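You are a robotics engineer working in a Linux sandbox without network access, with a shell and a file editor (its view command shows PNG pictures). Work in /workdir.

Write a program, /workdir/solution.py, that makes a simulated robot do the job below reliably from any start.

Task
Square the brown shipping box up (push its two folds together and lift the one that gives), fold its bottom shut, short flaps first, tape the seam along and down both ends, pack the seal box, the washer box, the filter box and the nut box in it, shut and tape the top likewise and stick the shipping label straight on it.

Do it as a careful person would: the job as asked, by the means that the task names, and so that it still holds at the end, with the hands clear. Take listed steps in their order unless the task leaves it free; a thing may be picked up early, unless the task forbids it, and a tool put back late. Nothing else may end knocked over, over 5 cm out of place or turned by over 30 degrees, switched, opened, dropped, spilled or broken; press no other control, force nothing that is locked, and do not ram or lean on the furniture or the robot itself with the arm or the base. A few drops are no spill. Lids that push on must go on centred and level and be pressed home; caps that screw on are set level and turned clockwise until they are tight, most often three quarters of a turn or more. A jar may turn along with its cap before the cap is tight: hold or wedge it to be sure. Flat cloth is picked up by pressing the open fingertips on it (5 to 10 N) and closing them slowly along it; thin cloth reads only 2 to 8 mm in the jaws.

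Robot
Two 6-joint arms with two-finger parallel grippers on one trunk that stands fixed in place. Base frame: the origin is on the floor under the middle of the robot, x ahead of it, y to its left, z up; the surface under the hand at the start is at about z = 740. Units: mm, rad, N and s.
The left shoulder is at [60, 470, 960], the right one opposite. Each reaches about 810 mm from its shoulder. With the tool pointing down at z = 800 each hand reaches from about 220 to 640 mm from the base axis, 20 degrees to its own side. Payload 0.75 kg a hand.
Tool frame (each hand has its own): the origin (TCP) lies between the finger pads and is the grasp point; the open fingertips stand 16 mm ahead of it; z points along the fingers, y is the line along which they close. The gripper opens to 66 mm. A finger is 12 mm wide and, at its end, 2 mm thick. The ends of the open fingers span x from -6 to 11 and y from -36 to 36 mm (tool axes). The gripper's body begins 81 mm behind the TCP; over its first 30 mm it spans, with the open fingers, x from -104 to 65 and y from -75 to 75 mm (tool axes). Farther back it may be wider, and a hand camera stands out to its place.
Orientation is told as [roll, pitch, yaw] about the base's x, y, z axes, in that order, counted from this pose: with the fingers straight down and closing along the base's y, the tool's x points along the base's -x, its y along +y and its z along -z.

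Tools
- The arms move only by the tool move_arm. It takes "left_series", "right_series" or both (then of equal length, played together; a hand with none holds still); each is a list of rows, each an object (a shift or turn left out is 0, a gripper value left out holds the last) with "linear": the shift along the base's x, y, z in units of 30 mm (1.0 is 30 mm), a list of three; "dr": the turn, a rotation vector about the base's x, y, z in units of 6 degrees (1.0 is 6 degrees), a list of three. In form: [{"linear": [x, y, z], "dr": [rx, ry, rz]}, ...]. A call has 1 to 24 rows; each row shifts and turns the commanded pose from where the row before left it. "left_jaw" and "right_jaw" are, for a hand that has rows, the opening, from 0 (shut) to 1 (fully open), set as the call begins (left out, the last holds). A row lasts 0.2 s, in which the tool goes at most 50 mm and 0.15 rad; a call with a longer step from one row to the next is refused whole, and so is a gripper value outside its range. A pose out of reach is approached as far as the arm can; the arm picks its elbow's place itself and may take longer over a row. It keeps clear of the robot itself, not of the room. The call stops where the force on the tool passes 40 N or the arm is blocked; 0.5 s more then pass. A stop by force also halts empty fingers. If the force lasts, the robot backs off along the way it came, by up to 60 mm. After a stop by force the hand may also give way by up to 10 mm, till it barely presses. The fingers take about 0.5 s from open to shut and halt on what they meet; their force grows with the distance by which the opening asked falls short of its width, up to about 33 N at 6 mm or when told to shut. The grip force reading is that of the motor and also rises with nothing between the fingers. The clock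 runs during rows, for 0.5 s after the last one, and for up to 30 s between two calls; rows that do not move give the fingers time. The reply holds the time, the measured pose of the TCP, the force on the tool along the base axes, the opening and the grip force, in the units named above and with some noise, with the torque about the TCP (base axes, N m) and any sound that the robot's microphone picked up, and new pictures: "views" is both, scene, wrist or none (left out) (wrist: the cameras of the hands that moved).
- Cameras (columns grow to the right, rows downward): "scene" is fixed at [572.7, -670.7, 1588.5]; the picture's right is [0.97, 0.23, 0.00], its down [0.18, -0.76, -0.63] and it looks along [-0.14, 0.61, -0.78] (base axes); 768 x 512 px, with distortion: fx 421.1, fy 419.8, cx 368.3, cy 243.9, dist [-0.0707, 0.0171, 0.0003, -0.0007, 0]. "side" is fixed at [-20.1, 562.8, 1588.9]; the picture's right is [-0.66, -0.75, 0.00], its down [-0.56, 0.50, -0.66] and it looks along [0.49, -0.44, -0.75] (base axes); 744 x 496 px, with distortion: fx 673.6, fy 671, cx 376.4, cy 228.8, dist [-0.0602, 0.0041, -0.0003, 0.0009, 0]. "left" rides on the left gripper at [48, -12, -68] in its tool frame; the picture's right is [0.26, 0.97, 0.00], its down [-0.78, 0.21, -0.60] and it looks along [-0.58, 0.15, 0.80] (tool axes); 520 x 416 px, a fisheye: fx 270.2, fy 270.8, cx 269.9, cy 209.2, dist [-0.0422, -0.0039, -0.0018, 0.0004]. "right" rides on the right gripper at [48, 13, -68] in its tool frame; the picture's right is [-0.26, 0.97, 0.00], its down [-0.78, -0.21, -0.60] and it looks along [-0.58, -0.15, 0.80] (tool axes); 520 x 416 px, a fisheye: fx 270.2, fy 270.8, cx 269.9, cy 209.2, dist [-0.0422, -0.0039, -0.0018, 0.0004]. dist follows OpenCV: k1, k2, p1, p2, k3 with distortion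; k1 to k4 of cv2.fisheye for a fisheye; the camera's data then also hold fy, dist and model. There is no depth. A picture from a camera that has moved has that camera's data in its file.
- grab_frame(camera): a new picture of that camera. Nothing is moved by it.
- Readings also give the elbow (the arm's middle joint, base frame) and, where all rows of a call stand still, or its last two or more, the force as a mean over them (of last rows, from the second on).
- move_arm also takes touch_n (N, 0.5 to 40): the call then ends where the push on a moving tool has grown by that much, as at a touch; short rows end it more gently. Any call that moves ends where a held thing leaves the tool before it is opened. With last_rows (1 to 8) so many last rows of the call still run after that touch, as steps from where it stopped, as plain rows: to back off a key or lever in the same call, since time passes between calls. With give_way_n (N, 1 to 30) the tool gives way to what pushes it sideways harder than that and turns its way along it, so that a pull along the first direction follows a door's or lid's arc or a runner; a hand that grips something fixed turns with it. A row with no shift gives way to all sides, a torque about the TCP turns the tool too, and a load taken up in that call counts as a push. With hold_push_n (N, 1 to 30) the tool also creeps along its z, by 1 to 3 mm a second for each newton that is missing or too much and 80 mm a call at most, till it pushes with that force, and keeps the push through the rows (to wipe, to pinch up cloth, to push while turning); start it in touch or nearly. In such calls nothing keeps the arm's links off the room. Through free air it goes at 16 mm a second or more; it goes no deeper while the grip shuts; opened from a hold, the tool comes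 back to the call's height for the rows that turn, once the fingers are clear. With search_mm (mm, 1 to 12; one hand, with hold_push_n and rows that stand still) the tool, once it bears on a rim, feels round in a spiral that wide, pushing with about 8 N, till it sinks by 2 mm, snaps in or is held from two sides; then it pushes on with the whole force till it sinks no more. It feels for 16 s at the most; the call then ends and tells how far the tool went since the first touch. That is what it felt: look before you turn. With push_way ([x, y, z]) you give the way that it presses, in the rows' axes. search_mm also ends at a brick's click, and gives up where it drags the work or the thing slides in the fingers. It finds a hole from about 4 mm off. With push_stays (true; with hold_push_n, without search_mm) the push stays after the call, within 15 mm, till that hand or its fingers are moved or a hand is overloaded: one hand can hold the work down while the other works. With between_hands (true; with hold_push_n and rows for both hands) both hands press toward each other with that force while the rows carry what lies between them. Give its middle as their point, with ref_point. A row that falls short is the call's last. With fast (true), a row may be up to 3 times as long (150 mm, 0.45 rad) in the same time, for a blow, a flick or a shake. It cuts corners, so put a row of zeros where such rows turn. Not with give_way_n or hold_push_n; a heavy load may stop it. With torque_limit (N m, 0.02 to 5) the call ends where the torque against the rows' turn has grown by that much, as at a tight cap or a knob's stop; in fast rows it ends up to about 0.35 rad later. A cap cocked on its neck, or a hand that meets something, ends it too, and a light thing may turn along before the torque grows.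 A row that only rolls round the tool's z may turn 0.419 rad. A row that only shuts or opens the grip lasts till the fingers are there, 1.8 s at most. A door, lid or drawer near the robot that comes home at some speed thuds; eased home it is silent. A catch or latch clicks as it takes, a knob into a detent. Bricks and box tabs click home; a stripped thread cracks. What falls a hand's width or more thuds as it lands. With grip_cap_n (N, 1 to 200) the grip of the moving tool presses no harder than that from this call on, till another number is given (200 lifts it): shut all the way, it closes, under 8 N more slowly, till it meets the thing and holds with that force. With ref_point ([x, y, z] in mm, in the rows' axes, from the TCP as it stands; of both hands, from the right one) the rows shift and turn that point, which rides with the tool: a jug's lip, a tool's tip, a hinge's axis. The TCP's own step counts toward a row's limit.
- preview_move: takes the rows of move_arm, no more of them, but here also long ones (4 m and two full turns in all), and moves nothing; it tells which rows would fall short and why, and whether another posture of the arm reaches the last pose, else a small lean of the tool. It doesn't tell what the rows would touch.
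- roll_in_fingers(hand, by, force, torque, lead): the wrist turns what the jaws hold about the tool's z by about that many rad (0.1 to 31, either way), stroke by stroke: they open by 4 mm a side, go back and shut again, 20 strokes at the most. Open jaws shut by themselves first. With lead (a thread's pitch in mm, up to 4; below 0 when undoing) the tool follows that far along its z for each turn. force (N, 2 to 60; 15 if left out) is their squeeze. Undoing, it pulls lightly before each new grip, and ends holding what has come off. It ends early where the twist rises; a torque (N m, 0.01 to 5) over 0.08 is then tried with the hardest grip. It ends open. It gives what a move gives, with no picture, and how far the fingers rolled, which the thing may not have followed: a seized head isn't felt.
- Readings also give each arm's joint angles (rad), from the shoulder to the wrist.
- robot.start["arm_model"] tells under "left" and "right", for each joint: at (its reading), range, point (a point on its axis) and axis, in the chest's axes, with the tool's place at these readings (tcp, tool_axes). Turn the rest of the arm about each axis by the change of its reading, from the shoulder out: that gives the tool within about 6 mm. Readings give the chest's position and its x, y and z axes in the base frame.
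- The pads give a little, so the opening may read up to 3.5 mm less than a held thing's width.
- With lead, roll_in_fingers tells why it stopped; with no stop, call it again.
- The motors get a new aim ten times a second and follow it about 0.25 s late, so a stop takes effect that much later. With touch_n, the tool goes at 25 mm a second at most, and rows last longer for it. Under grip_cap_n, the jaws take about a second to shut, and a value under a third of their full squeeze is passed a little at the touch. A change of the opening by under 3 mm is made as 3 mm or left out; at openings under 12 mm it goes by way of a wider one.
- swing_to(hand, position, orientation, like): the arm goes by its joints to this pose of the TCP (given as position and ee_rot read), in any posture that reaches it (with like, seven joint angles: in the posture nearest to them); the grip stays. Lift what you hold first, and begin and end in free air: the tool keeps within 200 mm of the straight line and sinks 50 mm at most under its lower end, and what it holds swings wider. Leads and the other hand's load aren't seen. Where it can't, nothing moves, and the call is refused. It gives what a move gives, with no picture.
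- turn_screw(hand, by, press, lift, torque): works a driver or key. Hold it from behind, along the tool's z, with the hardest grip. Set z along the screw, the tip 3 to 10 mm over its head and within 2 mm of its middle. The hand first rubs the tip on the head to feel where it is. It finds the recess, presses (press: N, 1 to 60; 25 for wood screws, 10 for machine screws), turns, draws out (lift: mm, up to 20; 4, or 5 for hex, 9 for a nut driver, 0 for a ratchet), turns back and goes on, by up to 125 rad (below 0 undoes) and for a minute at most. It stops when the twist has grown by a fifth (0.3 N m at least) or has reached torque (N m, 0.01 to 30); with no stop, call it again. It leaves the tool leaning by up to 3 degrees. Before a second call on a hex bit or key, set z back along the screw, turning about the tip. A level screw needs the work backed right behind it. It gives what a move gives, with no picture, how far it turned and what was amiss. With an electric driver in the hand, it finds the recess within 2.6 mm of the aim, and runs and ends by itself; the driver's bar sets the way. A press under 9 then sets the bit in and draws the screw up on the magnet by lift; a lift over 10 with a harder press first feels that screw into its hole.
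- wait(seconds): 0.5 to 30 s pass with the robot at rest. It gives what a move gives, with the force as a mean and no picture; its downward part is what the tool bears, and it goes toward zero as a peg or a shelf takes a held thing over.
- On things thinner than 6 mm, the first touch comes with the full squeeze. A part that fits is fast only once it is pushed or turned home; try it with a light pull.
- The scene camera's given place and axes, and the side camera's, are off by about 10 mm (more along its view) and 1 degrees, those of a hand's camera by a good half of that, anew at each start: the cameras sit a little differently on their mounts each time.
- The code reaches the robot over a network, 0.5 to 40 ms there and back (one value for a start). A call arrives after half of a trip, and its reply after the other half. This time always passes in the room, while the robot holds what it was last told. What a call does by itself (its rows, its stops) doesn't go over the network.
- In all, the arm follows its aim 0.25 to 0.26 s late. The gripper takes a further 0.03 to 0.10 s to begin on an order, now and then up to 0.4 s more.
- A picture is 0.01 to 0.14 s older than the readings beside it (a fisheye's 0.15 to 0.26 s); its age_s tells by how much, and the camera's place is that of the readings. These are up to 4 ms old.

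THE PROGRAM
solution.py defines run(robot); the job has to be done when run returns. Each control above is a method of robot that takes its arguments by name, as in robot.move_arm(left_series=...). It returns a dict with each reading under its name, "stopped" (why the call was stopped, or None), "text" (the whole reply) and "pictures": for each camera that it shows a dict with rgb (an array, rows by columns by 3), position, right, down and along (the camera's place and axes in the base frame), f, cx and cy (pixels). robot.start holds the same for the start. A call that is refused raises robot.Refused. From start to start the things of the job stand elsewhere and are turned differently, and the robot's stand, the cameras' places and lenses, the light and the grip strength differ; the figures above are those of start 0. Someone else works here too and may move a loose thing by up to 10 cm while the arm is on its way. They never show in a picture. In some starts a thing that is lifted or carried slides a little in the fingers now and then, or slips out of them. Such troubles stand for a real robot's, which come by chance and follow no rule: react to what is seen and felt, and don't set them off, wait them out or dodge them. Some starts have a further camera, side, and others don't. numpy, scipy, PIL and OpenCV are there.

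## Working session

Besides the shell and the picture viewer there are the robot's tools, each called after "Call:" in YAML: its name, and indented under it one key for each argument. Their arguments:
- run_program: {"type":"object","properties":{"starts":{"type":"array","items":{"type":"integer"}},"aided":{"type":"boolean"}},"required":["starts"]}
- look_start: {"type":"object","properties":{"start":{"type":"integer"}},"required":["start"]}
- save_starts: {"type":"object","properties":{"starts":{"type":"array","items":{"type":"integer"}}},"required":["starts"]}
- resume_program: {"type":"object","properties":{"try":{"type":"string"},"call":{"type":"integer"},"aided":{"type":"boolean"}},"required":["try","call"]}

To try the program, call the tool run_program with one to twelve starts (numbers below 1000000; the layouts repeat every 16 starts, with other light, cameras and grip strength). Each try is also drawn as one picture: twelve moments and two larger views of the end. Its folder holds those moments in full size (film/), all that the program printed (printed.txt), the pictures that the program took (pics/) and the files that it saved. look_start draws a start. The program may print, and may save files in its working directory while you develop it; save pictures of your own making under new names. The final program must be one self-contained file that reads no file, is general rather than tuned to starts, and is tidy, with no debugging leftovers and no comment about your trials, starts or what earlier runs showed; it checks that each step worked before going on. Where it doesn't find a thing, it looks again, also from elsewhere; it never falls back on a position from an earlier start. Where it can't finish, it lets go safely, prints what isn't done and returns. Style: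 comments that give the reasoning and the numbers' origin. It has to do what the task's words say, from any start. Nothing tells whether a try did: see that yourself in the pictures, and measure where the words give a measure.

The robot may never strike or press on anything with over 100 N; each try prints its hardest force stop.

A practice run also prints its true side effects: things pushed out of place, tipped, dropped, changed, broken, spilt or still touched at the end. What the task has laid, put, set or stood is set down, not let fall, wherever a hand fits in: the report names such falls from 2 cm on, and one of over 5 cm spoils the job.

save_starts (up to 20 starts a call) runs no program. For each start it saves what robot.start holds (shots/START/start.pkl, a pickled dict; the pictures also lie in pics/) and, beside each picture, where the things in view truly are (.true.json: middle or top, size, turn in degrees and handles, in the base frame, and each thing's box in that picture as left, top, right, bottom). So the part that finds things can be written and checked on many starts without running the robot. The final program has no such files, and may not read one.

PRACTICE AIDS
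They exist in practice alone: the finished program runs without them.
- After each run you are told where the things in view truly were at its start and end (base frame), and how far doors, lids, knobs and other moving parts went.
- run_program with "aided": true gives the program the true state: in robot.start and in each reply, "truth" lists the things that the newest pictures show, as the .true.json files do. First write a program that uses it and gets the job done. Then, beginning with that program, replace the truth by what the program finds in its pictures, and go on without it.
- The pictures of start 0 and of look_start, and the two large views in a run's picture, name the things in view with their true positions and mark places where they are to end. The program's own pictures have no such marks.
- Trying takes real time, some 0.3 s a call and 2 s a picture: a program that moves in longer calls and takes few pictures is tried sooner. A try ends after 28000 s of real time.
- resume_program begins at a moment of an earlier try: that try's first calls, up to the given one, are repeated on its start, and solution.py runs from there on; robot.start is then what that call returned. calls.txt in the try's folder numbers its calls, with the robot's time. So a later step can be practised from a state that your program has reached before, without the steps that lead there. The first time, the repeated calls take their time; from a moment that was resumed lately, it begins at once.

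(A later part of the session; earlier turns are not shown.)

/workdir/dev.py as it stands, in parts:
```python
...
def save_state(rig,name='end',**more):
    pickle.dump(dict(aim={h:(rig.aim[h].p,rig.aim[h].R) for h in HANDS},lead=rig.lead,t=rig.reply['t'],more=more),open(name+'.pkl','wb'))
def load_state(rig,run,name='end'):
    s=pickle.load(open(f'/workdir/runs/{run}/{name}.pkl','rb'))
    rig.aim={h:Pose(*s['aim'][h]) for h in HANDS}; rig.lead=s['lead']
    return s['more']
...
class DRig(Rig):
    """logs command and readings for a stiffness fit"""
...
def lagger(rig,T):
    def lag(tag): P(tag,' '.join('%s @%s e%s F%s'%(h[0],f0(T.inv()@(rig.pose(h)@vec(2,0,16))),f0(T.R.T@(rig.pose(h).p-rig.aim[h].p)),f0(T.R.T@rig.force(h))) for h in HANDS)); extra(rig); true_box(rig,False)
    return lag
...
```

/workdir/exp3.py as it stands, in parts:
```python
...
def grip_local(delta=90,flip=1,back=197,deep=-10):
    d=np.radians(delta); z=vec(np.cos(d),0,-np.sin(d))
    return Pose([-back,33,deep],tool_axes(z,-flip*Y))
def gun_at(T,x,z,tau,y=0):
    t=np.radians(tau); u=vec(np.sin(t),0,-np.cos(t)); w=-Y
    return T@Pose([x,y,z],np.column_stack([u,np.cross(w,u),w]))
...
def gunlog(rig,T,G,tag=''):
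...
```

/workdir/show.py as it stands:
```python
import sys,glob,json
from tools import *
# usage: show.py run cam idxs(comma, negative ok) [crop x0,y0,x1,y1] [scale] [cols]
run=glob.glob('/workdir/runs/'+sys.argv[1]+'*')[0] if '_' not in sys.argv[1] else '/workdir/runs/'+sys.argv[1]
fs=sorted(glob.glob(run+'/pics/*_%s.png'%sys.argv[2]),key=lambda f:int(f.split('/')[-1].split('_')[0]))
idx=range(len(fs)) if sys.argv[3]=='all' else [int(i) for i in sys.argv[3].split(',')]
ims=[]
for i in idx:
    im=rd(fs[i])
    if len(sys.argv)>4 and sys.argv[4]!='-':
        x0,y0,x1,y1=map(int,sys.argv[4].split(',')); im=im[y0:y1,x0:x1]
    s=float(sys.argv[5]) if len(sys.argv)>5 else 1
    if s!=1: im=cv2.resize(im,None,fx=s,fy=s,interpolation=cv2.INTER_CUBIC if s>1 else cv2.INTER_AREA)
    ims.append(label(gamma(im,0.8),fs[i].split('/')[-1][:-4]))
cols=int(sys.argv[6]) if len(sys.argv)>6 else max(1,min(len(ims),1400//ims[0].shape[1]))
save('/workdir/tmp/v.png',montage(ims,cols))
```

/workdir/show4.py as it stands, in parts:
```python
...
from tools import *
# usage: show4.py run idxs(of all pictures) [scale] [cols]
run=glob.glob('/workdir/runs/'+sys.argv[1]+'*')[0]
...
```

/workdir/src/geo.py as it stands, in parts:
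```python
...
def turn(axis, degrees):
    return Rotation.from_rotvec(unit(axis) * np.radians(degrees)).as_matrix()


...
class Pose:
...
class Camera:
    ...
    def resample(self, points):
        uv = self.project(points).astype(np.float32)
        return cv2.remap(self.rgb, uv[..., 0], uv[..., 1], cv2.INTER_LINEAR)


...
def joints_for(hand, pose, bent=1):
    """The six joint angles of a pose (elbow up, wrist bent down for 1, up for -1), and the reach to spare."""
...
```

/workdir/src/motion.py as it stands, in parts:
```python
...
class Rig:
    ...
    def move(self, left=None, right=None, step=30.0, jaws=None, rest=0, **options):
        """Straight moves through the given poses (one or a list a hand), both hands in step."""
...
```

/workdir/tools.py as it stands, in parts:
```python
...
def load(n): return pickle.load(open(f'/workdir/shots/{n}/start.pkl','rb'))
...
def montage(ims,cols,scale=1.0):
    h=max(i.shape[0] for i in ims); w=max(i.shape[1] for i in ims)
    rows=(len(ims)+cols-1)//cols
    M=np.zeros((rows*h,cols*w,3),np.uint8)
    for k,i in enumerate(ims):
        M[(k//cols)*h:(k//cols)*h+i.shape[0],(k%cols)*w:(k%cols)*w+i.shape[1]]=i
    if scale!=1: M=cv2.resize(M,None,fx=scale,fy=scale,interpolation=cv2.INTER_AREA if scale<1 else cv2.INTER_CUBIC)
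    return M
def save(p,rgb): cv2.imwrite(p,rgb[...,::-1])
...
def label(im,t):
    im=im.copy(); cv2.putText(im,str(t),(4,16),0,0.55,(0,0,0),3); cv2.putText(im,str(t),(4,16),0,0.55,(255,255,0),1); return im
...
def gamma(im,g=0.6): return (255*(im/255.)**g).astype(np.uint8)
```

```bash
cd /workdir; ./last; ./py show.py 042 side 1,2,3,4 200,60,500,280 2 2; cp tmp/v.png tmp/v1.png;  ./py show.py 042 scene 0,1,2 330,100,530,320 2 3
```

```text
== 042_start4  (224 calls)
lifted l @[-101 -1 18] e[-5 -1 -9] F[-3 -1 -8] r @[-38 11 194] e[1 2 15] F[7 -10 -5]
   truebox [431.3 -15.5 866.2] az 126.2 H [0, 0, -1.0] sh 90 bb=90 fb=90 lb=90 rb=90 bt=1
over l @[-74 62 16] e[0 0 0] F[-1 0 -5] r @[-41 11 195] e[-1 2 16] F[4 -7 -2]
   truebox [431.3 -15.5 866.2] az 126.2 H [0, 0, -1.0] sh 90 bb=90 fb=90 lb=90 rb=90 bt=1
hold l @[-75 59 -3] e[-0 -1 12] F[0 3 10] r @[-41 11 195] e[-1 2 16] F[5 -7 -2]
   truebox [431.0 -15.9 866.1] az 126.4 H [0, 0, -1.0] sh 90 bb=90 fb=90 lb=90 rb=90 bt=1
 cmd [-40 -6 -5] read [-34 7 12] true [-33 2 12] tau 17 lean 2 dl 41 tw -2 F[4 -5 -1] w21.7 bb=90 fb=90
   >> heard: rip
 cmd [-80 -6 -5] read [-73 6 13] true [-72 -1 12] tau 17 lean 1 dl 41 tw -2 F[5 -6 1] w21.7 bb=90 fb=90
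   >> heard: rip
   STOP right hand out of reach, approached as far as the arm can: row 1 (row 1: the arm is stretched; short by 4.0 mm and 0.0 rad)
 cmd [-74 5 13] read [-74 5 13] true [-70 -1 12] tau 17 lean 1 dl 41 tw -2 F[2 -1 3] w21.7 bb=90 fb=90
   >> right hand out of reach, approached as far as the arm can: row 1 (row 1: the arm is stretched; short by 4.0 mm and 0.0 rad)
   STOP right hand out of reach, approached as far as the arm can: row 2 (row 2: the arm is stretched; short by 7.0 mm and 0.017 rad)
 cmd [-76 6 12] read [-76 6 12] true [-73 -0 12] tau 18 lean 1 dl 41 tw -2 F[-3 4 9] w21.7 bb=90 fb=90
   >> right hand out of reach, approached as far as the arm can: row 2 (row 2: the arm is stretched; short by 7.0 mm and 0.017 rad)
   STOP right hand out of reach, approached as far as the arm can: row 3 (row 3: the arm is stretched; short by 6.0 mm and 0.0 rad)
 cmd [-83 3 13] read [-83 3 13] true [-78 -4 12] tau 17 lean 1 dl 42 tw -2 F[5 -3 6] w21.7 bb=90 fb=90
   >> right hand out of reach, approached as far as the arm can: row 3 (row 3: the arm is stretched; short by 6.0 mm and 0.0 rad)
   >> heard: rip
   STOP right hand out of reach, approached as far as the arm can: row 3 (row 3: the arm is stretched; short by 5.0 mm and 0.0 rad)
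 cmd [-89 5 12] read [-89 5 12] true [-84 -5 12] tau 17 lean 1 dl 42 tw -2 F[5 -3 10] w21.7 bb=90 fb=90
   >> right hand out of reach, approached as far as the arm can: row 3 (row 3: the arm is stretched; short by 5.0 mm and 0.0 rad)
   STOP right hand out of reach, approached as far as the arm can: row 3 (row 3: the arm is stretched; short by 6.0 mm and 0.0 rad)
 cmd [-90 6 12] read [-90 6 12] true [-83 -4 12] tau 17 lean 1 dl 42 tw -3 F[3 -1 14] w21.8 bb=90 fb=90
   >> right hand out of reach, approached as far as the arm can: row 3 (row 3: the arm is stretched; short by 6.0 mm and 0.0 rad)
   STOP right hand out of reach, approached as far as the arm can: row 8 (row 8: the arm is stretched; short by 7.0 mm and 0.0 rad)
 cmd [-112 8 8] read [-112 8 8] true [-87 -6 11] tau 22 lean 1 dl 44 tw -7 F[8 -7 22] w23.6 bb=90 fb=90
   >> right hand out of reach, approached as far as the arm can: row 8 (row 8: the arm is stretched; short by 7.0 mm and 0.0 rad)
   STOP stopped in row 8 (right hand): the force on the tool passed its limit at 46 N (the readings are from after the stop); the commanded pose is now the measured one
 cmd [-120 13 0] read [-120 13 0] true [-87 4 12] tau 26 lean 3 dl 43 tw -9 F[1 -1 -0] w25.2 bb=90 fb=90
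   >> stops so far: 1, the hardest at 46 N
   >> stopped in row 8 (right hand): the force on the tool passed its limit at 46 N (the readings are from after the stop); the commanded pose is now the measured one
end l @[-75 55 -3] e[-0 -5 12] F[-2 -0 0] r @[-132 6 186] e[0 0 0] F[1 -1 -0]
   >> stops so far: 1, the hardest at 46 N
   >> stopped in row 8 (right hand): the force on the tool passed its limit at 46 N (the readings are from after the stop); the commanded pose is now the measured one
   truebox [427.6 -18.2 866.3] az 126.2 H [0, 0, -1.0] sh 90 bb=90 fb=90 lb=91 rb=91 bt=-2
```

View /workdir/tmp/v1.png

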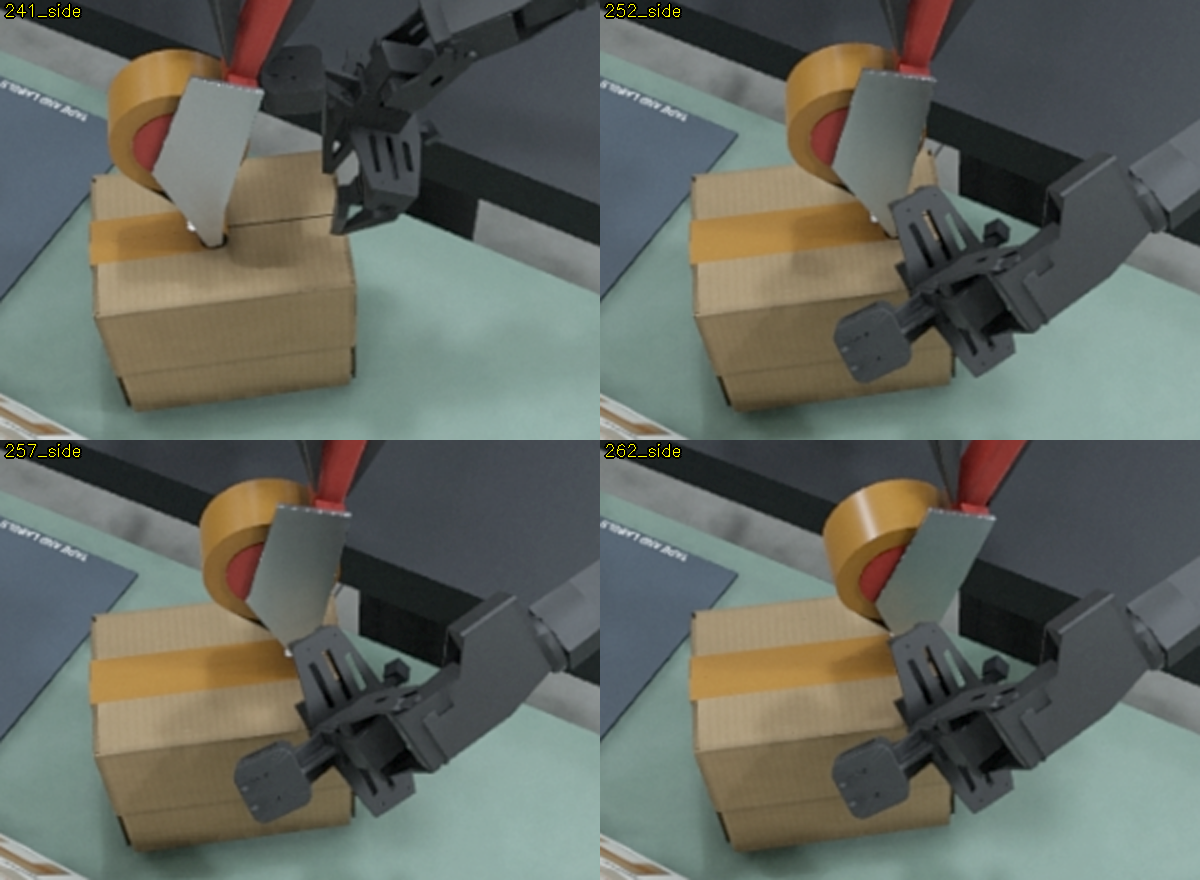

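View /workdir/tmp/v.png

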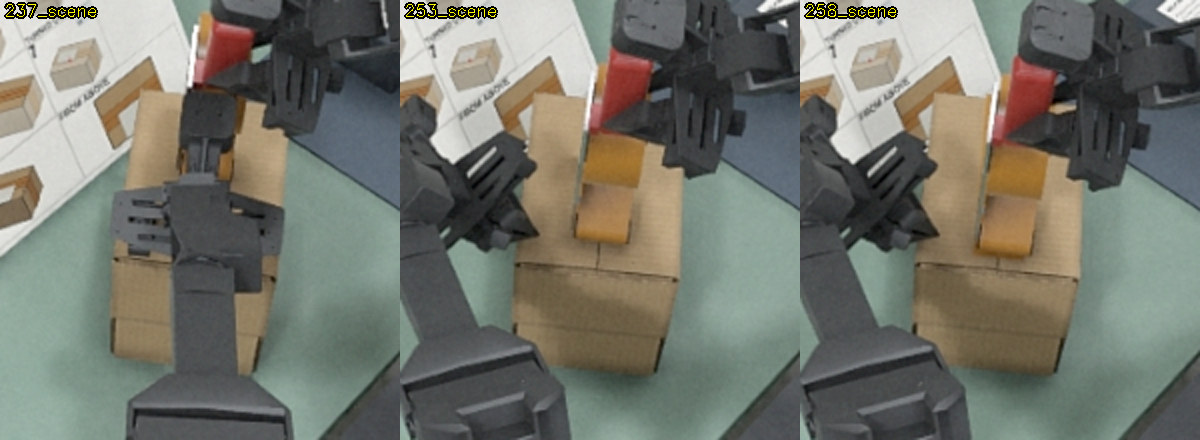

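```bash
cd /workdir; ls shots/0 shots/0/pics tmp | head -80; ./py -c "
import json,glob
for s in range(16):
    T={}
    for f in glob.glob('shots/%d/pics/*.true.json'%s)+glob.glob('shots/%d/*.true.json'%s):
        d=json.load(open(f))
        for t in (d if isinstance(d,list) else d.get('things',d)): T[t['name']]=t
    if s==0: print(list(T))
    print(s,[(k[:9],T[k].get('centre'),T[k].get('size'),T[k].get('yaw')) for k in T if 'board' in k or 'mat' in k or 'card' in k or 'gun' in k])
"
```

```text
shots/0:
pics
start.pkl

shots/0/pics:
000_left.json
000_left.png
000_left.true.json
000_right.json
000_right.png
000_right.true.json
000_scene.json
000_scene.png
000_scene.true.json
000_side.json
000_side.png
000_side.true.json

tmp:
a.png
a.py
b.png
fr.py
fr2.py
m0.png
m1.png
v.png
v.py
v1.png
['brown shipping box', 'seal box', 'brown shipping box inside', 'washer box', 'filter box', 'nut box', 'shipping label', 'order board', 'brown shipping box back bottom flap', 'brown shipping box back wall', 'brown shipping box front bottom flap', 'brown shipping box right wall', 'brown shipping box left bottom flap', 'brown shipping box left wall', 'brown shipping box back top flap', 'brown shipping box left top flap']
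0 [('order boa', [519.0, 392.0, 743.0], [200.0, 300.0, 6.0], -136.0)]
1 [('order boa', [514.0, 342.0, 743.0], [200.0, 300.0, 6.0], -102.0)]
2 []
3 []
4 [('red tape ', [410.0, -315.0, 775.0], [307.0, 125.0, 58.0], 0.0)]
5 [('order boa', [542.0, 343.0, 743.0], [200.0, 300.0, 6.0], 11.0)]
6 [('red tape ', [436.0, -233.0, 775.0], [307.0, 125.0, 58.0], 0.0)]
7 [('order boa', [384.0, 507.0, 743.0], [200.0, 300.0, 6.0], 0.0), ('red tape ', [415.0, -237.0, 775.0], [307.0, 125.0, 58.0], 2.0)]
8 []
9 []
10 []
11 [('order boa', [505.0, 418.0, 743.0], [200.0, 300.0, 6.0], 88.0)]
12 [('red tape ', [410.0, -265.0, 775.0], [307.0, 125.0, 58.0], 0.0)]
13 [('order boa', [458.0, 315.0, 743.0], [200.0, 300.0, 6.0], -82.0)]
14 [('red tape ', [411.0, -265.0, 775.0], [307.0, 125.0, 58.0], 0.0)]
15 []
```

```bash
cd /workdir; cat tools.py | head -60; cat > tmp/a.py <<'EOF'
from tools import *
from geo import *
import pickle
xs=np.arange(820,140,-2.0); ys=np.arange(700,-700,-2.0)
G=np.stack([np.repeat(xs[:,None],len(ys),1),np.repeat(ys[None],len(xs),0),np.full((len(xs),len(ys)),743.)],-1)
ims=[]
for s in range(16):
    S=pickle.load(open('shots/%d/start.pkl'%s,'rb')); c=Camera(S['pictures']['scene'])
    im=gamma(c.resample(G),0.8).copy()
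    for yaw,spot,col in ((-40,(410,-35),(255,0,0)),):
        q=np.array([turn(Z,yaw)[:2,:2]@(a*113.5,b*78.5)+spot for a,b in ((1,1),(1,-1),(-1,-1),(-1,1))])
        cv2.polylines(im,[np.int32(np.column_stack([(700-q[:,1])/2,(820-q[:,0])/2]))],True,col,1)
    ims.append(label(im[:,100:600],str(s)))
save('tmp/v.png',montage(ims,4))
EOF
./py tmp/a.py
```

```text
import json,pickle,sys
import numpy as np, cv2
def load(n): return pickle.load(open(f'/workdir/shots/{n}/start.pkl','rb'))
def truth(n):
    out={}
    import glob
    for f in glob.glob(f'/workdir/shots/{n}/pics/*.true.json'):
        for t in json.load(open(f))['things']: out.setdefault(t['name'],t)
    return out
def montage(ims,cols,scale=1.0):
    h=max(i.shape[0] for i in ims); w=max(i.shape[1] for i in ims)
    rows=(len(ims)+cols-1)//cols
    M=np.zeros((rows*h,cols*w,3),np.uint8)
    for k,i in enumerate(ims):
        M[(k//cols)*h:(k//cols)*h+i.shape[0],(k%cols)*w:(k%cols)*w+i.shape[1]]=i
    if scale!=1: M=cv2.resize(M,None,fx=scale,fy=scale,interpolation=cv2.INTER_AREA if scale<1 else cv2.INTER_CUBIC)
    return M
def save(p,rgb): cv2.imwrite(p,rgb[...,::-1])
def rd(p): return cv2.imread(p)[...,::-1].copy()
def label(im,t):
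    im=im.copy(); cv2.putText(im,str(t),(4,16),0,0.55,(0,0,0),3); cv2.putText(im,str(t),(4,16),0,0.55,(255,255,0),1); return im
sys.path.insert(0,'/workdir/src')
from geo import *
def plane_view(cam,o,u,v,w,h,s):
    """o: top-left, u: right dir, v: down dir, s px/mm"""
    a,b=np.meshgrid(np.arange(int(w*s))/s,np.arange(int(h*s))/s)
    return cam.resample(np.asarray(o,float)+a[...,None]*np.asarray(u,float)+b[...,None]*np.asarray(v,float))
def grid(im,s,x0,y0,sx=1,sy=1,d=20):
    im=im.copy(); o=im.copy()
    for k in range(0,int(im.shape[1]/s)+1,d):
        cv2.line(o,(int(k*s),0),(int(k*s),im.shape[0]),(0,255,255),1); cv2.putText(im,str(x0+sx*k),(int(k*s)+2,12),0,0.4,(255,255,0),1); cv2.putText(o,str(x0+sx*k),(int(k*s)+2,12),0,0.4,(255,255,0),1)
    for k in range(0,int(im.shape[0]/s)+1,d):
        cv2.line(o,(0,int(k*s)),(im.shape[1],int(k*s)),(0,255,255),1); cv2.putText(im,str(y0+sy*k),(2,int(k*s)+12),0,0.4,(255,255,0),1); cv2.putText(o,str(y0+sy*k),(2,int(k*s)+12),0,0.4,(255,255,0),1)
    return cv2.addWeighted(im,0.7,o,0.3,0)
def gamma(im,g=0.6): return (255*(im/255.)**g).astype(np.uint8)
```

View /workdir/tmp/v.png

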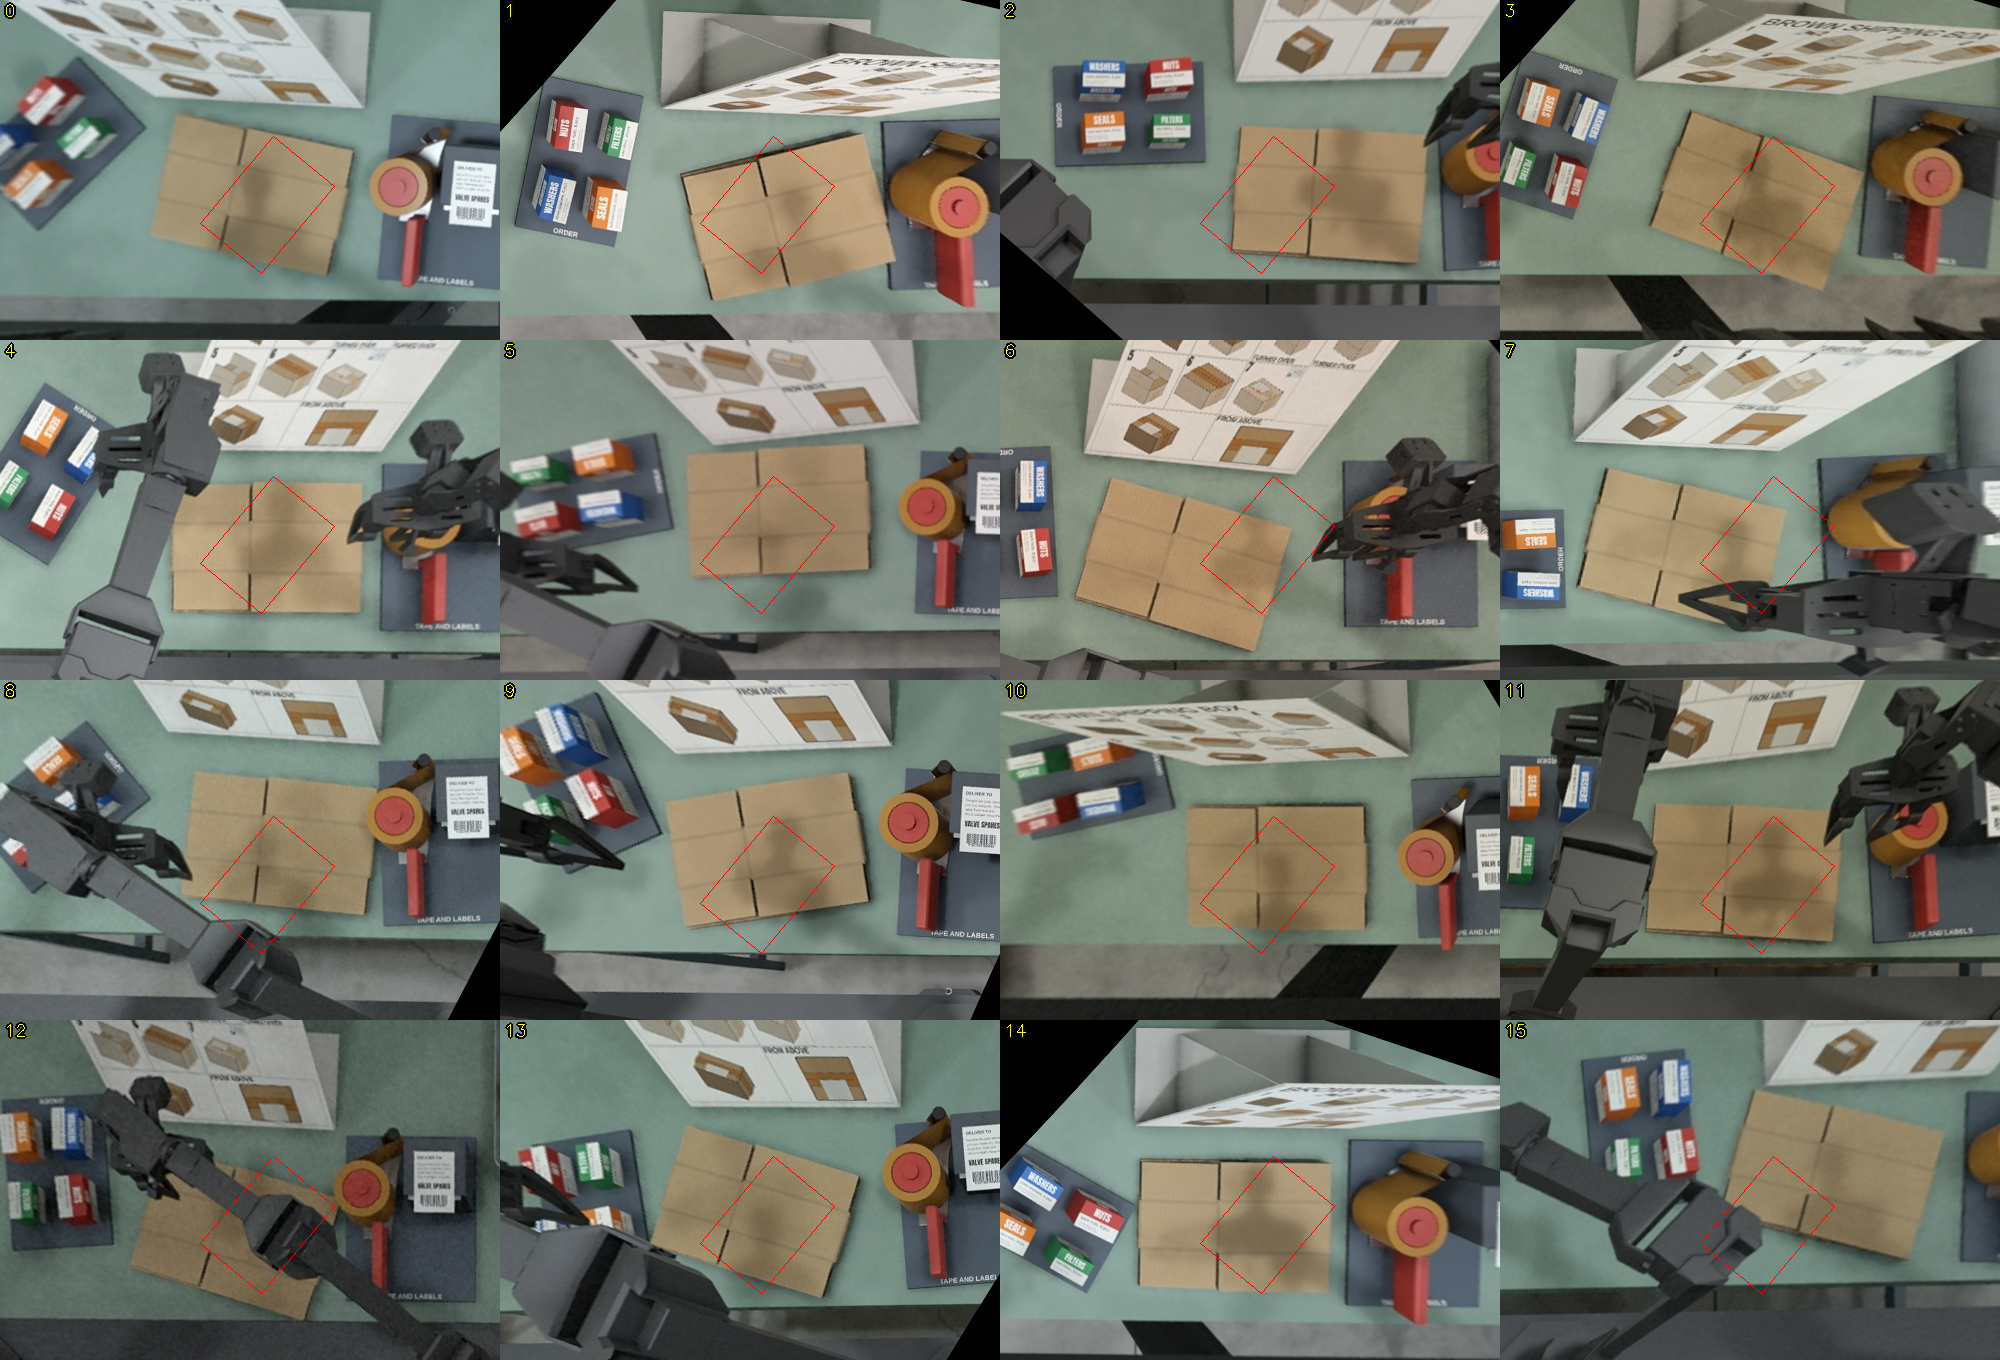

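```bash
cd /workdir; cat > tmp/a.py <<'EOF'
from exp3 import *
G=grip_local(40,1,196,-3); T=Pose([430,-20,919.75],turn(Z,-56))
for p in [(-60,-5),(-113,-5),(-125,-5),(-130,-40),(-160,-30)]:
    print(p,[round(joints_for('right',gun_at(T,*p,t,-6)@G)[1]) for t in (-20,-10,0,10,20)])
EOF
./py tmp/a.py; grep -n . runs/042_start4/calls.txt | sed -n 199,212p
```

```text
(-60, -5) [94, 71, 47, 23, 0]
(-113, -5) [84, 56, 27, -2, -30]
(-125, -5) [81, 52, 22, -8, -37]
(-130, -40) [97, 67, 37, 6, -24]
(-160, -30) [83, 51, 18, -15, -47]
199:199 378.4 s grab_frame
200:200 379.4 s wait
201:201 381.4 s move_arm
202:202 381.4 s grab_frame
203:203 383.5 s move_arm
204:204 384.2 s move_arm
205:205 385.2 s move_arm
206:206 386.0 s move_arm
207:207 386.7 s move_arm
208:208 388.5 s move_arm
209:209 388.5 s grab_frame
210:210 389.6 s move_arm
211:211 391.6 s move_arm
212:212 392.3 s move_arm
```

```bash
cd /workdir; cat > solution.py <<'EOF'
import sys
sys.path.insert(0,'/workdir')
from exp3 import *
def run(robot):
    rig=DRig(robot); S=load_state(rig,'042_start4','side'); T=Pose(*S['T']); G=Pose(*S['G'])
    robot.grab_frame(camera='side'); rig.reply=robot.wait(seconds=0.5); lag=lagger(rig,T)
    for p in [(-40,-5,10),(-80,-5,0),(-110,-5,0),(-125,-5,0),(-132,-5,0),(-132,-15,0),(-132,-25,0),(-132,-35,0),(-132,-50,0),(-132,-65,0),(-165,-65,-5),(-165,30,-10)]:
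        rig.move(right=gun_at(T,*p,-4)@G,step=6); gunlog(rig,T,G)
        if p[:2] in ((-132,-5),(-132,-25),(-132,-65),(-165,30)): robot.grab_frame(camera='scene')
    lag('end'); robot.grab_frame(camera='side')
    save_state(rig,'cut',T=(T.p,T.R),G=(G.p,G.R))
EOF
```

```text
(no output)
```

Call:
resume_program:
  try: "042_start4"
  call: 209
  aided: true

```text
start 4: the program ran to its end; ended at 407 s after 19 calls; force stops 0; side effects: ct gun is still touched; ct carton back bottom is still touched; picture: runs/043_start4/film.png
truly, at the start (base frame, mm): brown shipping box middle [410.0, 50.0, 742.0], turned -90.0 degrees; seal box middle [631.0, 421.0, 764.0], turned 150.0 degrees; brown shipping box inside top [365.0, 50.0, 818.0], turned -90.0 degrees; washer box middle [579.0, 336.0, 766.0], turned 145.0 degrees; filter box middle [521.0, 489.0, 763.0], turned 147.0 degrees; nut box middle [468.0, 405.0, 765.0], turned 151.0 degrees; shipping label middle [450.0, -450.0, 821.0], turned -90.0 degrees; brown shipping box back bottom flap middle [321.0, -100.0, 751.0], turned to 0.0 degrees (shut 90.0, open 0.0); brown shipping box back wall middle [410.0, -100.0, 751.0], turned to 178.0 degrees (shut 90.0, open 0.0); brown shipping box front bottom flap middle [321.0, 50.0, 742.0], turned to 0.0 degrees (shut 90.0, open 0.0); brown shipping box left bottom flap middle [325.0, 85.0, 748.0], turned to 0.0 degrees (shut 90.0, open 0.0); brown shipping box back top flap middle [499.0, -100.0, 751.0], turned to 0.0 degrees (shut 90.0, open 0.0); brown shipping box left wall middle [410.0, 85.0, 748.0], turned to 2.0 degrees (shut 90.0, open 0.0); brown shipping box front top flap middle [499.0, 50.0, 742.0], turned to 0.0 degrees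 (shut 90.0, open 0.0); brown shipping box left top flap middle [495.0, 85.0, 748.0], turned to 0.0 degrees (shut 90.0, open 0.0); red tape gun middle [410.0, -315.0, 775.0], turned 0.0 degrees
truly, at the end (base frame, mm): brown shipping box middle [368.0, -61.0, 866.0], turned -54.0 degrees; seal box middle [631.0, 421.0, 764.0], turned 150.0 degrees; brown shipping box inside top [430.0, -16.0, 911.0], turned -54.0 degrees; washer box middle [579.0, 336.0, 766.0], turned 145.0 degrees; filter box middle [521.0, 489.0, 763.0], turned 147.0 degrees; nut box middle [468.0, 405.0, 765.0], turned 151.0 degrees; shipping label middle [450.0, -450.0, 821.0], turned -90.0 degrees; brown shipping box left bottom flap middle [387.0, 43.0, 913.0], turned to 90.0 degrees (shut 90.0, open 0.0); brown shipping box back bottom flap middle [462.0, 6.0, 917.0], turned to 90.3 degrees (shut 90.0, open 0.0); red tape gun middle [375.0, 53.0, 1084.0], turned 146.0 degrees; brown shipping box back wall middle [493.0, 29.0, 866.0], turned to 90.4 degrees (shut 90.0, open 0.0); brown shipping box left wall middle [365.0, 74.0, 866.0], turned to 89.6 degrees (shut 90.0, open 0.0); brown shipping box front bottom flap middle [399.0, -39.0, 917.0], turned to 90.0 degrees (shut 90.0, open 0.0); brown shipping box right bottom flap middle [474.0, -75.0, 913.0], turned to 90.0 degrees (shut 90.0, open 0.0); brown shipping box left top flap middle [365.0, 74.0, 782.0], turned to -0.0 degrees (shut 90.0, open 0.0); brown shipping box back top flap middle [493.0, 29.0, 778.0], turned to 0.7 degrees (shut 90.0, open 0.0)
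truly, parts that move: brown shipping box back bottom flap turns from 90 (shut) to 0 (open) degrees: 0 at the start, 0 to 90.3 on the way, 90.3 at the end; brown shipping box back wall turns from 90 (shut) to 0 (open) degrees: 178 at the start, 90.4 to 178 on the way, 90.4 at the end; brown shipping box front bottom flap turns from 90 (shut) to 0 (open) degrees: 0 at the start, 0 to 90 on the way, 90 at the end; brown shipping box left bottom flap turns from 90 (shut) to 0 (open) degrees: 0 at the start, 0 to 90 on the way, 90 at the end; brown shipping box back top flap turns from 90 (shut) to 0 (open) degrees: 0 at the start, 0 to 1.8 on the way, 0.7 at the end; brown shipping box left wall turns from 90 (shut) to 0 (open) degrees: 2 at the start, 2 to 89.6 on the way, 89.6 at the end; brown shipping box front top flap turns from 90 (shut) to 0 (open) degrees: 0 at the start, 0 to 0 on the way, 0 at the end; brown shipping box left top flap turns from 90 (shut) to 0 (open) degrees: 0 at the start, 0 to 0 on the way, -0 at the end
```

```bash
cd /workdir; ./last;  ./py show.py 043 scene -4,-3,-2,-1 360,120,500,320 2.5 4
```

```text
== 043_start4  (228 calls)
 cmd [-40 -4 -5] read [-34 7 13] true [-32 6 12] tau 12 lean 2 dl 40 tw -2 F[-7 13 9] w21.7 bb=90 fb=90
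   >> heard: rip
 cmd [-80 -4 -5] read [-76 9 14] true [-76 6 13] tau 1 lean 2 dl 40 tw -2 F[-5 12 9] w21.7 bb=90 fb=90
   >> heard: rip
 cmd [-110 -4 -5] read [-104 7 14] true [-104 3 12] tau 2 lean 2 dl 41 tw -2 F[8 -11 -4] w21.7 bb=90 fb=90
   >> heard: rip
 cmd [-125 -4 -5] read [-129 -1 -1] true [-127 -3 -3] tau 2 lean 1 dl 40 tw -2 F[8 -15 -13] w21.7 bb=90 fb=90
 cmd [-132 -4 -5] read [-130 1 -2] true [-129 -0 -5] tau 2 lean 1 dl 40 tw -2 F[10 -16 -13] w21.7 bb=90 fb=90
 cmd [-132 -4 -15] read [-131 1 -10] true [-132 -3 -12] tau 1 lean 0 dl 41 tw -1 F[-10 16 7] w21.7 bb=90 fb=90
   >> heard: snap
 cmd [-132 -4 -25] read [-132 5 -10] true [-130 -1 -12] tau 2 lean 1 dl 41 tw -2 F[-8 12 9] w21.7 bb=90 fb=90
 cmd [-132 -4 -35] read [-132 9 -10] true [-132 -1 -11] tau 1 lean 0 dl 43 tw -1 F[-5 10 10] w21.7 bb=90 fb=90
 cmd [-132 -4 -50] read [-132 14 -10] true [-133 -1 -12] tau -0 lean 0 dl 44 tw -1 F[-5 7 14] w21.7 bb=90 fb=90
 cmd [-132 -4 -65] read [-132 20 -9] true [-131 -1 -12] tau -0 lean 0 dl 46 tw -2 F[-3 7 20] w21.7 bb=90 fb=90
 cmd [-165 -4 -65] read [-142 29 -7] true [-132 0 -11] tau -0 lean -1 dl 48 tw -3 F[6 -5 20] w22.0 bb=90 fb=90
 cmd [-165 -4 30] read [-163 2 34] true [-160 -12 32] tau -8 lean -3 dl 44 tw -2 F[8 -16 -13] w21.7 bb=90 fb=90
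end l @[-75 59 -3] e[-0 -1 12] F[1 2 8] r @[-101 11 209] e[-2 3 5] F[8 -16 -13]
   truebox [430.7 -16.1 866.2] az 126.2 H [0, 0, -1.0] sh 90 bb=90 fb=90 lb=90 rb=90 bt=1
```

View /workdir/tmp/v.png

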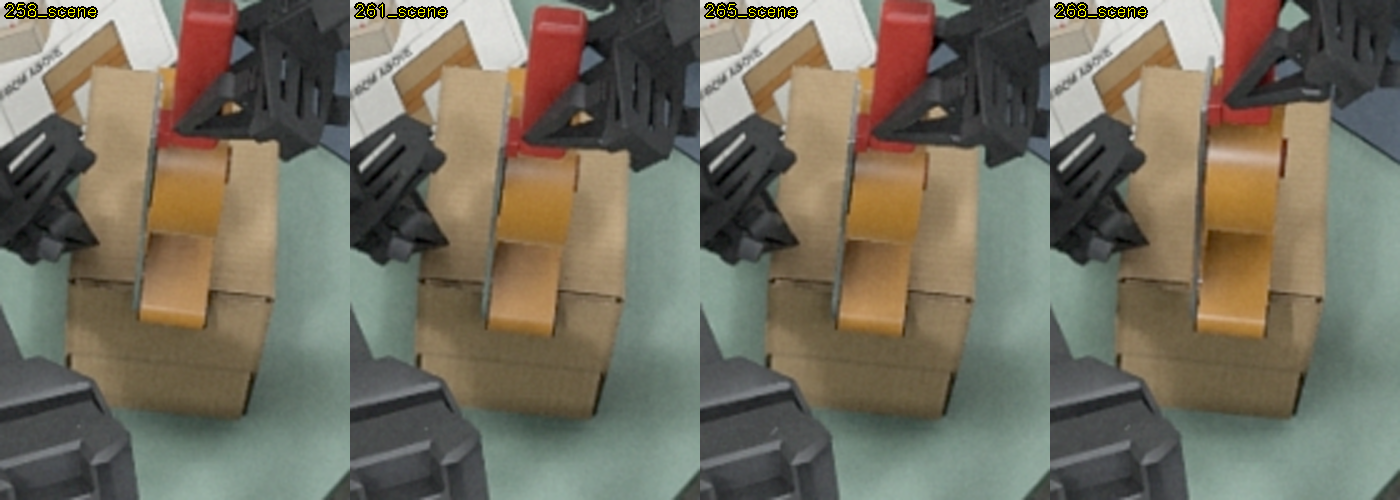

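```bash
cd /workdir; cat > solution.py <<'EOF'
import sys
sys.path.insert(0,'/workdir')
from exp3 import *
def run(robot):
    rig=DRig(robot); S=load_state(rig,'042_start4','side'); T=Pose(*S['T']); G=Pose(*S['G'])
    robot.grab_frame(camera='side'); rig.reply=robot.wait(seconds=0.5); lag=lagger(rig,T)
    for p in [(-40,-5,10),(-80,-5,0),(-110,-5,0),(-125,3,0),(-150,5,-3),(-180,0,-5),(-185,-15,-5),(-180,-30,-5),(-175,-45,-8),(-170,-60,-12),(-175,-70,-15),(-200,-50,-15),(-200,60,-25),(-100,60,-10)]:
        rig.move(right=gun_at(T,*p,-4)@G,step=6); gunlog(rig,T,G)
        if p[:2] in ((-180,0),(-175,-45),(-200,-50),(-100,60)): robot.grab_frame(camera='scene')
    lag('end'); robot.grab_frame(camera='side')
    save_state(rig,'cut',T=(T.p,T.R),G=(G.p,G.R))
EOF
```

```text
(no output)
```

Call:
resume_program:
  try: "042_start4"
  call: 209
  aided: true

```text
start 4: the program ran to its end; ended at 413 s after 21 calls; force stops 0; side effects: ct gun is still touched; ct carton back bottom is still touched; picture: runs/044_start4/film.png
truly, at the start (base frame, mm): brown shipping box middle [410.0, 50.0, 742.0], turned -90.0 degrees; seal box middle [631.0, 421.0, 764.0], turned 150.0 degrees; brown shipping box inside top [365.0, 50.0, 818.0], turned -90.0 degrees; washer box middle [579.0, 336.0, 766.0], turned 145.0 degrees; filter box middle [521.0, 489.0, 763.0], turned 147.0 degrees; nut box middle [468.0, 405.0, 765.0], turned 151.0 degrees; shipping label middle [450.0, -450.0, 821.0], turned -90.0 degrees; brown shipping box back bottom flap middle [321.0, -100.0, 751.0], turned to 0.0 degrees (shut 90.0, open 0.0); brown shipping box back wall middle [410.0, -100.0, 751.0], turned to 178.0 degrees (shut 90.0, open 0.0); brown shipping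 box front bottom flap middle [321.0, 50.0, 742.0], turned to 0.0 degrees (shut 90.0, open 0.0); brown shipping box left bottom flap middle [325.0, 85.0, 748.0], turned to 0.0 degrees (shut 90.0, open 0.0); brown shipping box back top flap middle [499.0, -100.0, 751.0], turned to 0.0 degrees (shut 90.0, open 0.0); brown shipping box left wall middle [410.0, 85.0, 748.0], turned to 2.0 degrees (shut 90.0, open 0.0); brown shipping box front top flap middle [499.0, 50.0, 742.0], turned to 0.0 degrees (shut 90.0, open 0.0); brown shipping box left top flap middle [495.0, 85.0, 748.0], turned to 0.0 degrees (shut 90.0, open 0.0); red tape gun middle [410.0, -315.0, 775.0], turned 0.0 degrees
truly, at the end (base frame, mm): brown shipping box middle [368.0, -62.0, 866.0], turned -54.0 degrees; seal box middle [631.0, 421.0, 764.0], turned 150.0 degrees; brown shipping box inside top [430.0, -16.0, 911.0], turned -54.0 degrees; washer box middle [579.0, 336.0, 766.0], turned 145.0 degrees; filter box middle [521.0, 489.0, 763.0], turned 147.0 degrees; nut box middle [468.0, 405.0, 765.0], turned 151.0 degrees; shipping label middle [450.0, -450.0, 821.0], turned -90.0 degrees; brown shipping box left bottom flap middle [387.0, 43.0, 913.0], turned to 89.9 degrees (shut 90.0, open 0.0); brown shipping box back bottom flap middle [462.0, 6.0, 917.0], turned to 90.2 degrees (shut 90.0, open 0.0); red tape gun middle [412.0, 0.0, 1113.0], turned 150.0 degrees; brown shipping box back wall middle [493.0, 29.0, 866.0], turned to 90.5 degrees (shut 90.0, open 0.0); brown shipping box left wall middle [364.0, 74.0, 866.0], turned to 89.5 degrees (shut 90.0, open 0.0); brown shipping box front bottom flap middle [399.0, -39.0, 917.0], turned to 90.0 degrees (shut 90.0, open 0.0); brown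 shipping box right bottom flap middle [474.0, -76.0, 913.0], turned to 89.9 degrees (shut 90.0, open 0.0); brown shipping box left top flap middle [364.0, 74.0, 782.0], turned to -0.0 degrees (shut 90.0, open 0.0); brown shipping box back top flap middle [492.0, 28.0, 778.0], turned to 0.3 degrees (shut 90.0, open 0.0)
truly, parts that move: brown shipping box back bottom flap turns from 90 (shut) to 0 (open) degrees: 0 at the start, 0 to 90.2 on the way, 90.2 at the end; brown shipping box back wall turns from 90 (shut) to 0 (open) degrees: 178 at the start, 90.4 to 178 on the way, 90.5 at the end; brown shipping box front bottom flap turns from 90 (shut) to 0 (open) degrees: 0 at the start, 0 to 90 on the way, 90 at the end; brown shipping box left bottom flap turns from 90 (shut) to 0 (open) degrees: 0 at the start, 0 to 89.9 on the way, 89.9 at the end; brown shipping box back top flap turns from 90 (shut) to 0 (open) degrees: 0 at the start, 0 to 0.8 on the way, 0.3 at the end; brown shipping box left wall turns from 90 (shut) to 0 (open) degrees: 2 at the start, 2 to 89.6 on the way, 89.5 at the end; brown shipping box front top flap turns from 90 (shut) to 0 (open) degrees: 0 at the start, 0 to 0 on the way, 0 at the end; brown shipping box left top flap turns from 90 (shut) to 0 (open) degrees: 0 at the start, 0 to 0 on the way, -0 at the end
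```

```bash
cd /workdir; ./last;  ./py show.py 044 scene -4,-3,-2,-1 360,120,500,320 2.5 4
```

```text
== 044_start4  (230 calls)
 cmd [-40 -4 -5] read [-34 8 13] true [-32 6 12] tau 12 lean 2 dl 40 tw -2 F[-3 7 5] w21.7 bb=90 fb=90
   >> heard: rip
 cmd [-80 -4 -5] read [-76 8 14] true [-77 4 12] tau 1 lean 1 dl 41 tw -1 F[-5 12 8] w21.7 bb=90 fb=90
   >> heard: rip
 cmd [-110 -4 -5] read [-106 6 14] true [-104 3 11] tau 1 lean 2 dl 41 tw -2 F[9 -12 -4] w21.7 bb=90 fb=90
   >> heard: rip
 cmd [-125 -4 3] read [-125 -0 7] true [-125 -3 4] tau 1 lean 0 dl 40 tw -2 F[10 -16 -13] w21.7 bb=90 fb=90
 cmd [-150 -4 5] read [-147 2 8] true [-145 -1 6] tau -1 lean 0 dl 40 tw -2 F[10 -16 -12] w21.7 bb=90 fb=90
 cmd [-180 -4 -0] read [-177 0 1] true [-175 -4 -2] tau -3 lean -1 dl 41 tw -2 F[6 -6 -7] w21.7 bb=90 fb=90
 cmd [-185 -4 -15] read [-180 2 -23] true [-180 -2 -25] tau -2 lean -1 dl 41 tw -2 F[-13 21 5] w21.7 bb=90 fb=90
 cmd [-180 -4 -30] read [-174 1 -38] true [-173 -2 -41] tau -2 lean -1 dl 41 tw -2 F[-13 19 2] w21.7 bb=90 fb=90
 cmd [-175 -4 -45] read [-181 2 -34] true [-179 -1 -38] tau -7 lean 1 dl 40 tw -2 F[-10 13 4] w21.7 bb=90 fb=90
 cmd [-170 -4 -60] read [-185 4 -27] true [-186 -3 -31] tau -13 lean 2 dl 42 tw -1 F[-7 8 9] w21.7 bb=90 fb=90
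 cmd [-175 -4 -70] read [-186 12 -24] true [-187 -5 -27] tau -16 lean 0 dl 45 tw -1 F[-6 7 14] w21.7 bb=90 fb=90
 cmd [-200 -4 -50] read [-199 6 -30] true [-200 -12 -32] tau -14 lean -3 dl 45 tw -1 F[6 -9 -0] w21.7 bb=90 fb=90
 cmd [-200 -4 60] read [-197 4 51] true [-198 -14 48] tau -23 lean -5 dl 45 tw -1 F[-1 1 -9] w21.7 bb=90 fb=90
   >> heard: snap
 cmd [-100 -4 60] read [-99 2 63] true [-99 -16 62] tau -9 lean -5 dl 45 tw -1 F[6 -16 -14] w21.7 bb=90 fb=90
end l @[-75 58 -3] e[-0 -1 12] F[1 2 9] r @[-36 12 239] e[-2 3 5] F[6 -16 -14]
   truebox [430.3 -16.4 866.2] az 126.3 H [0, 0, -1.0] sh 90 bb=90 fb=90 lb=90 rb=90
```

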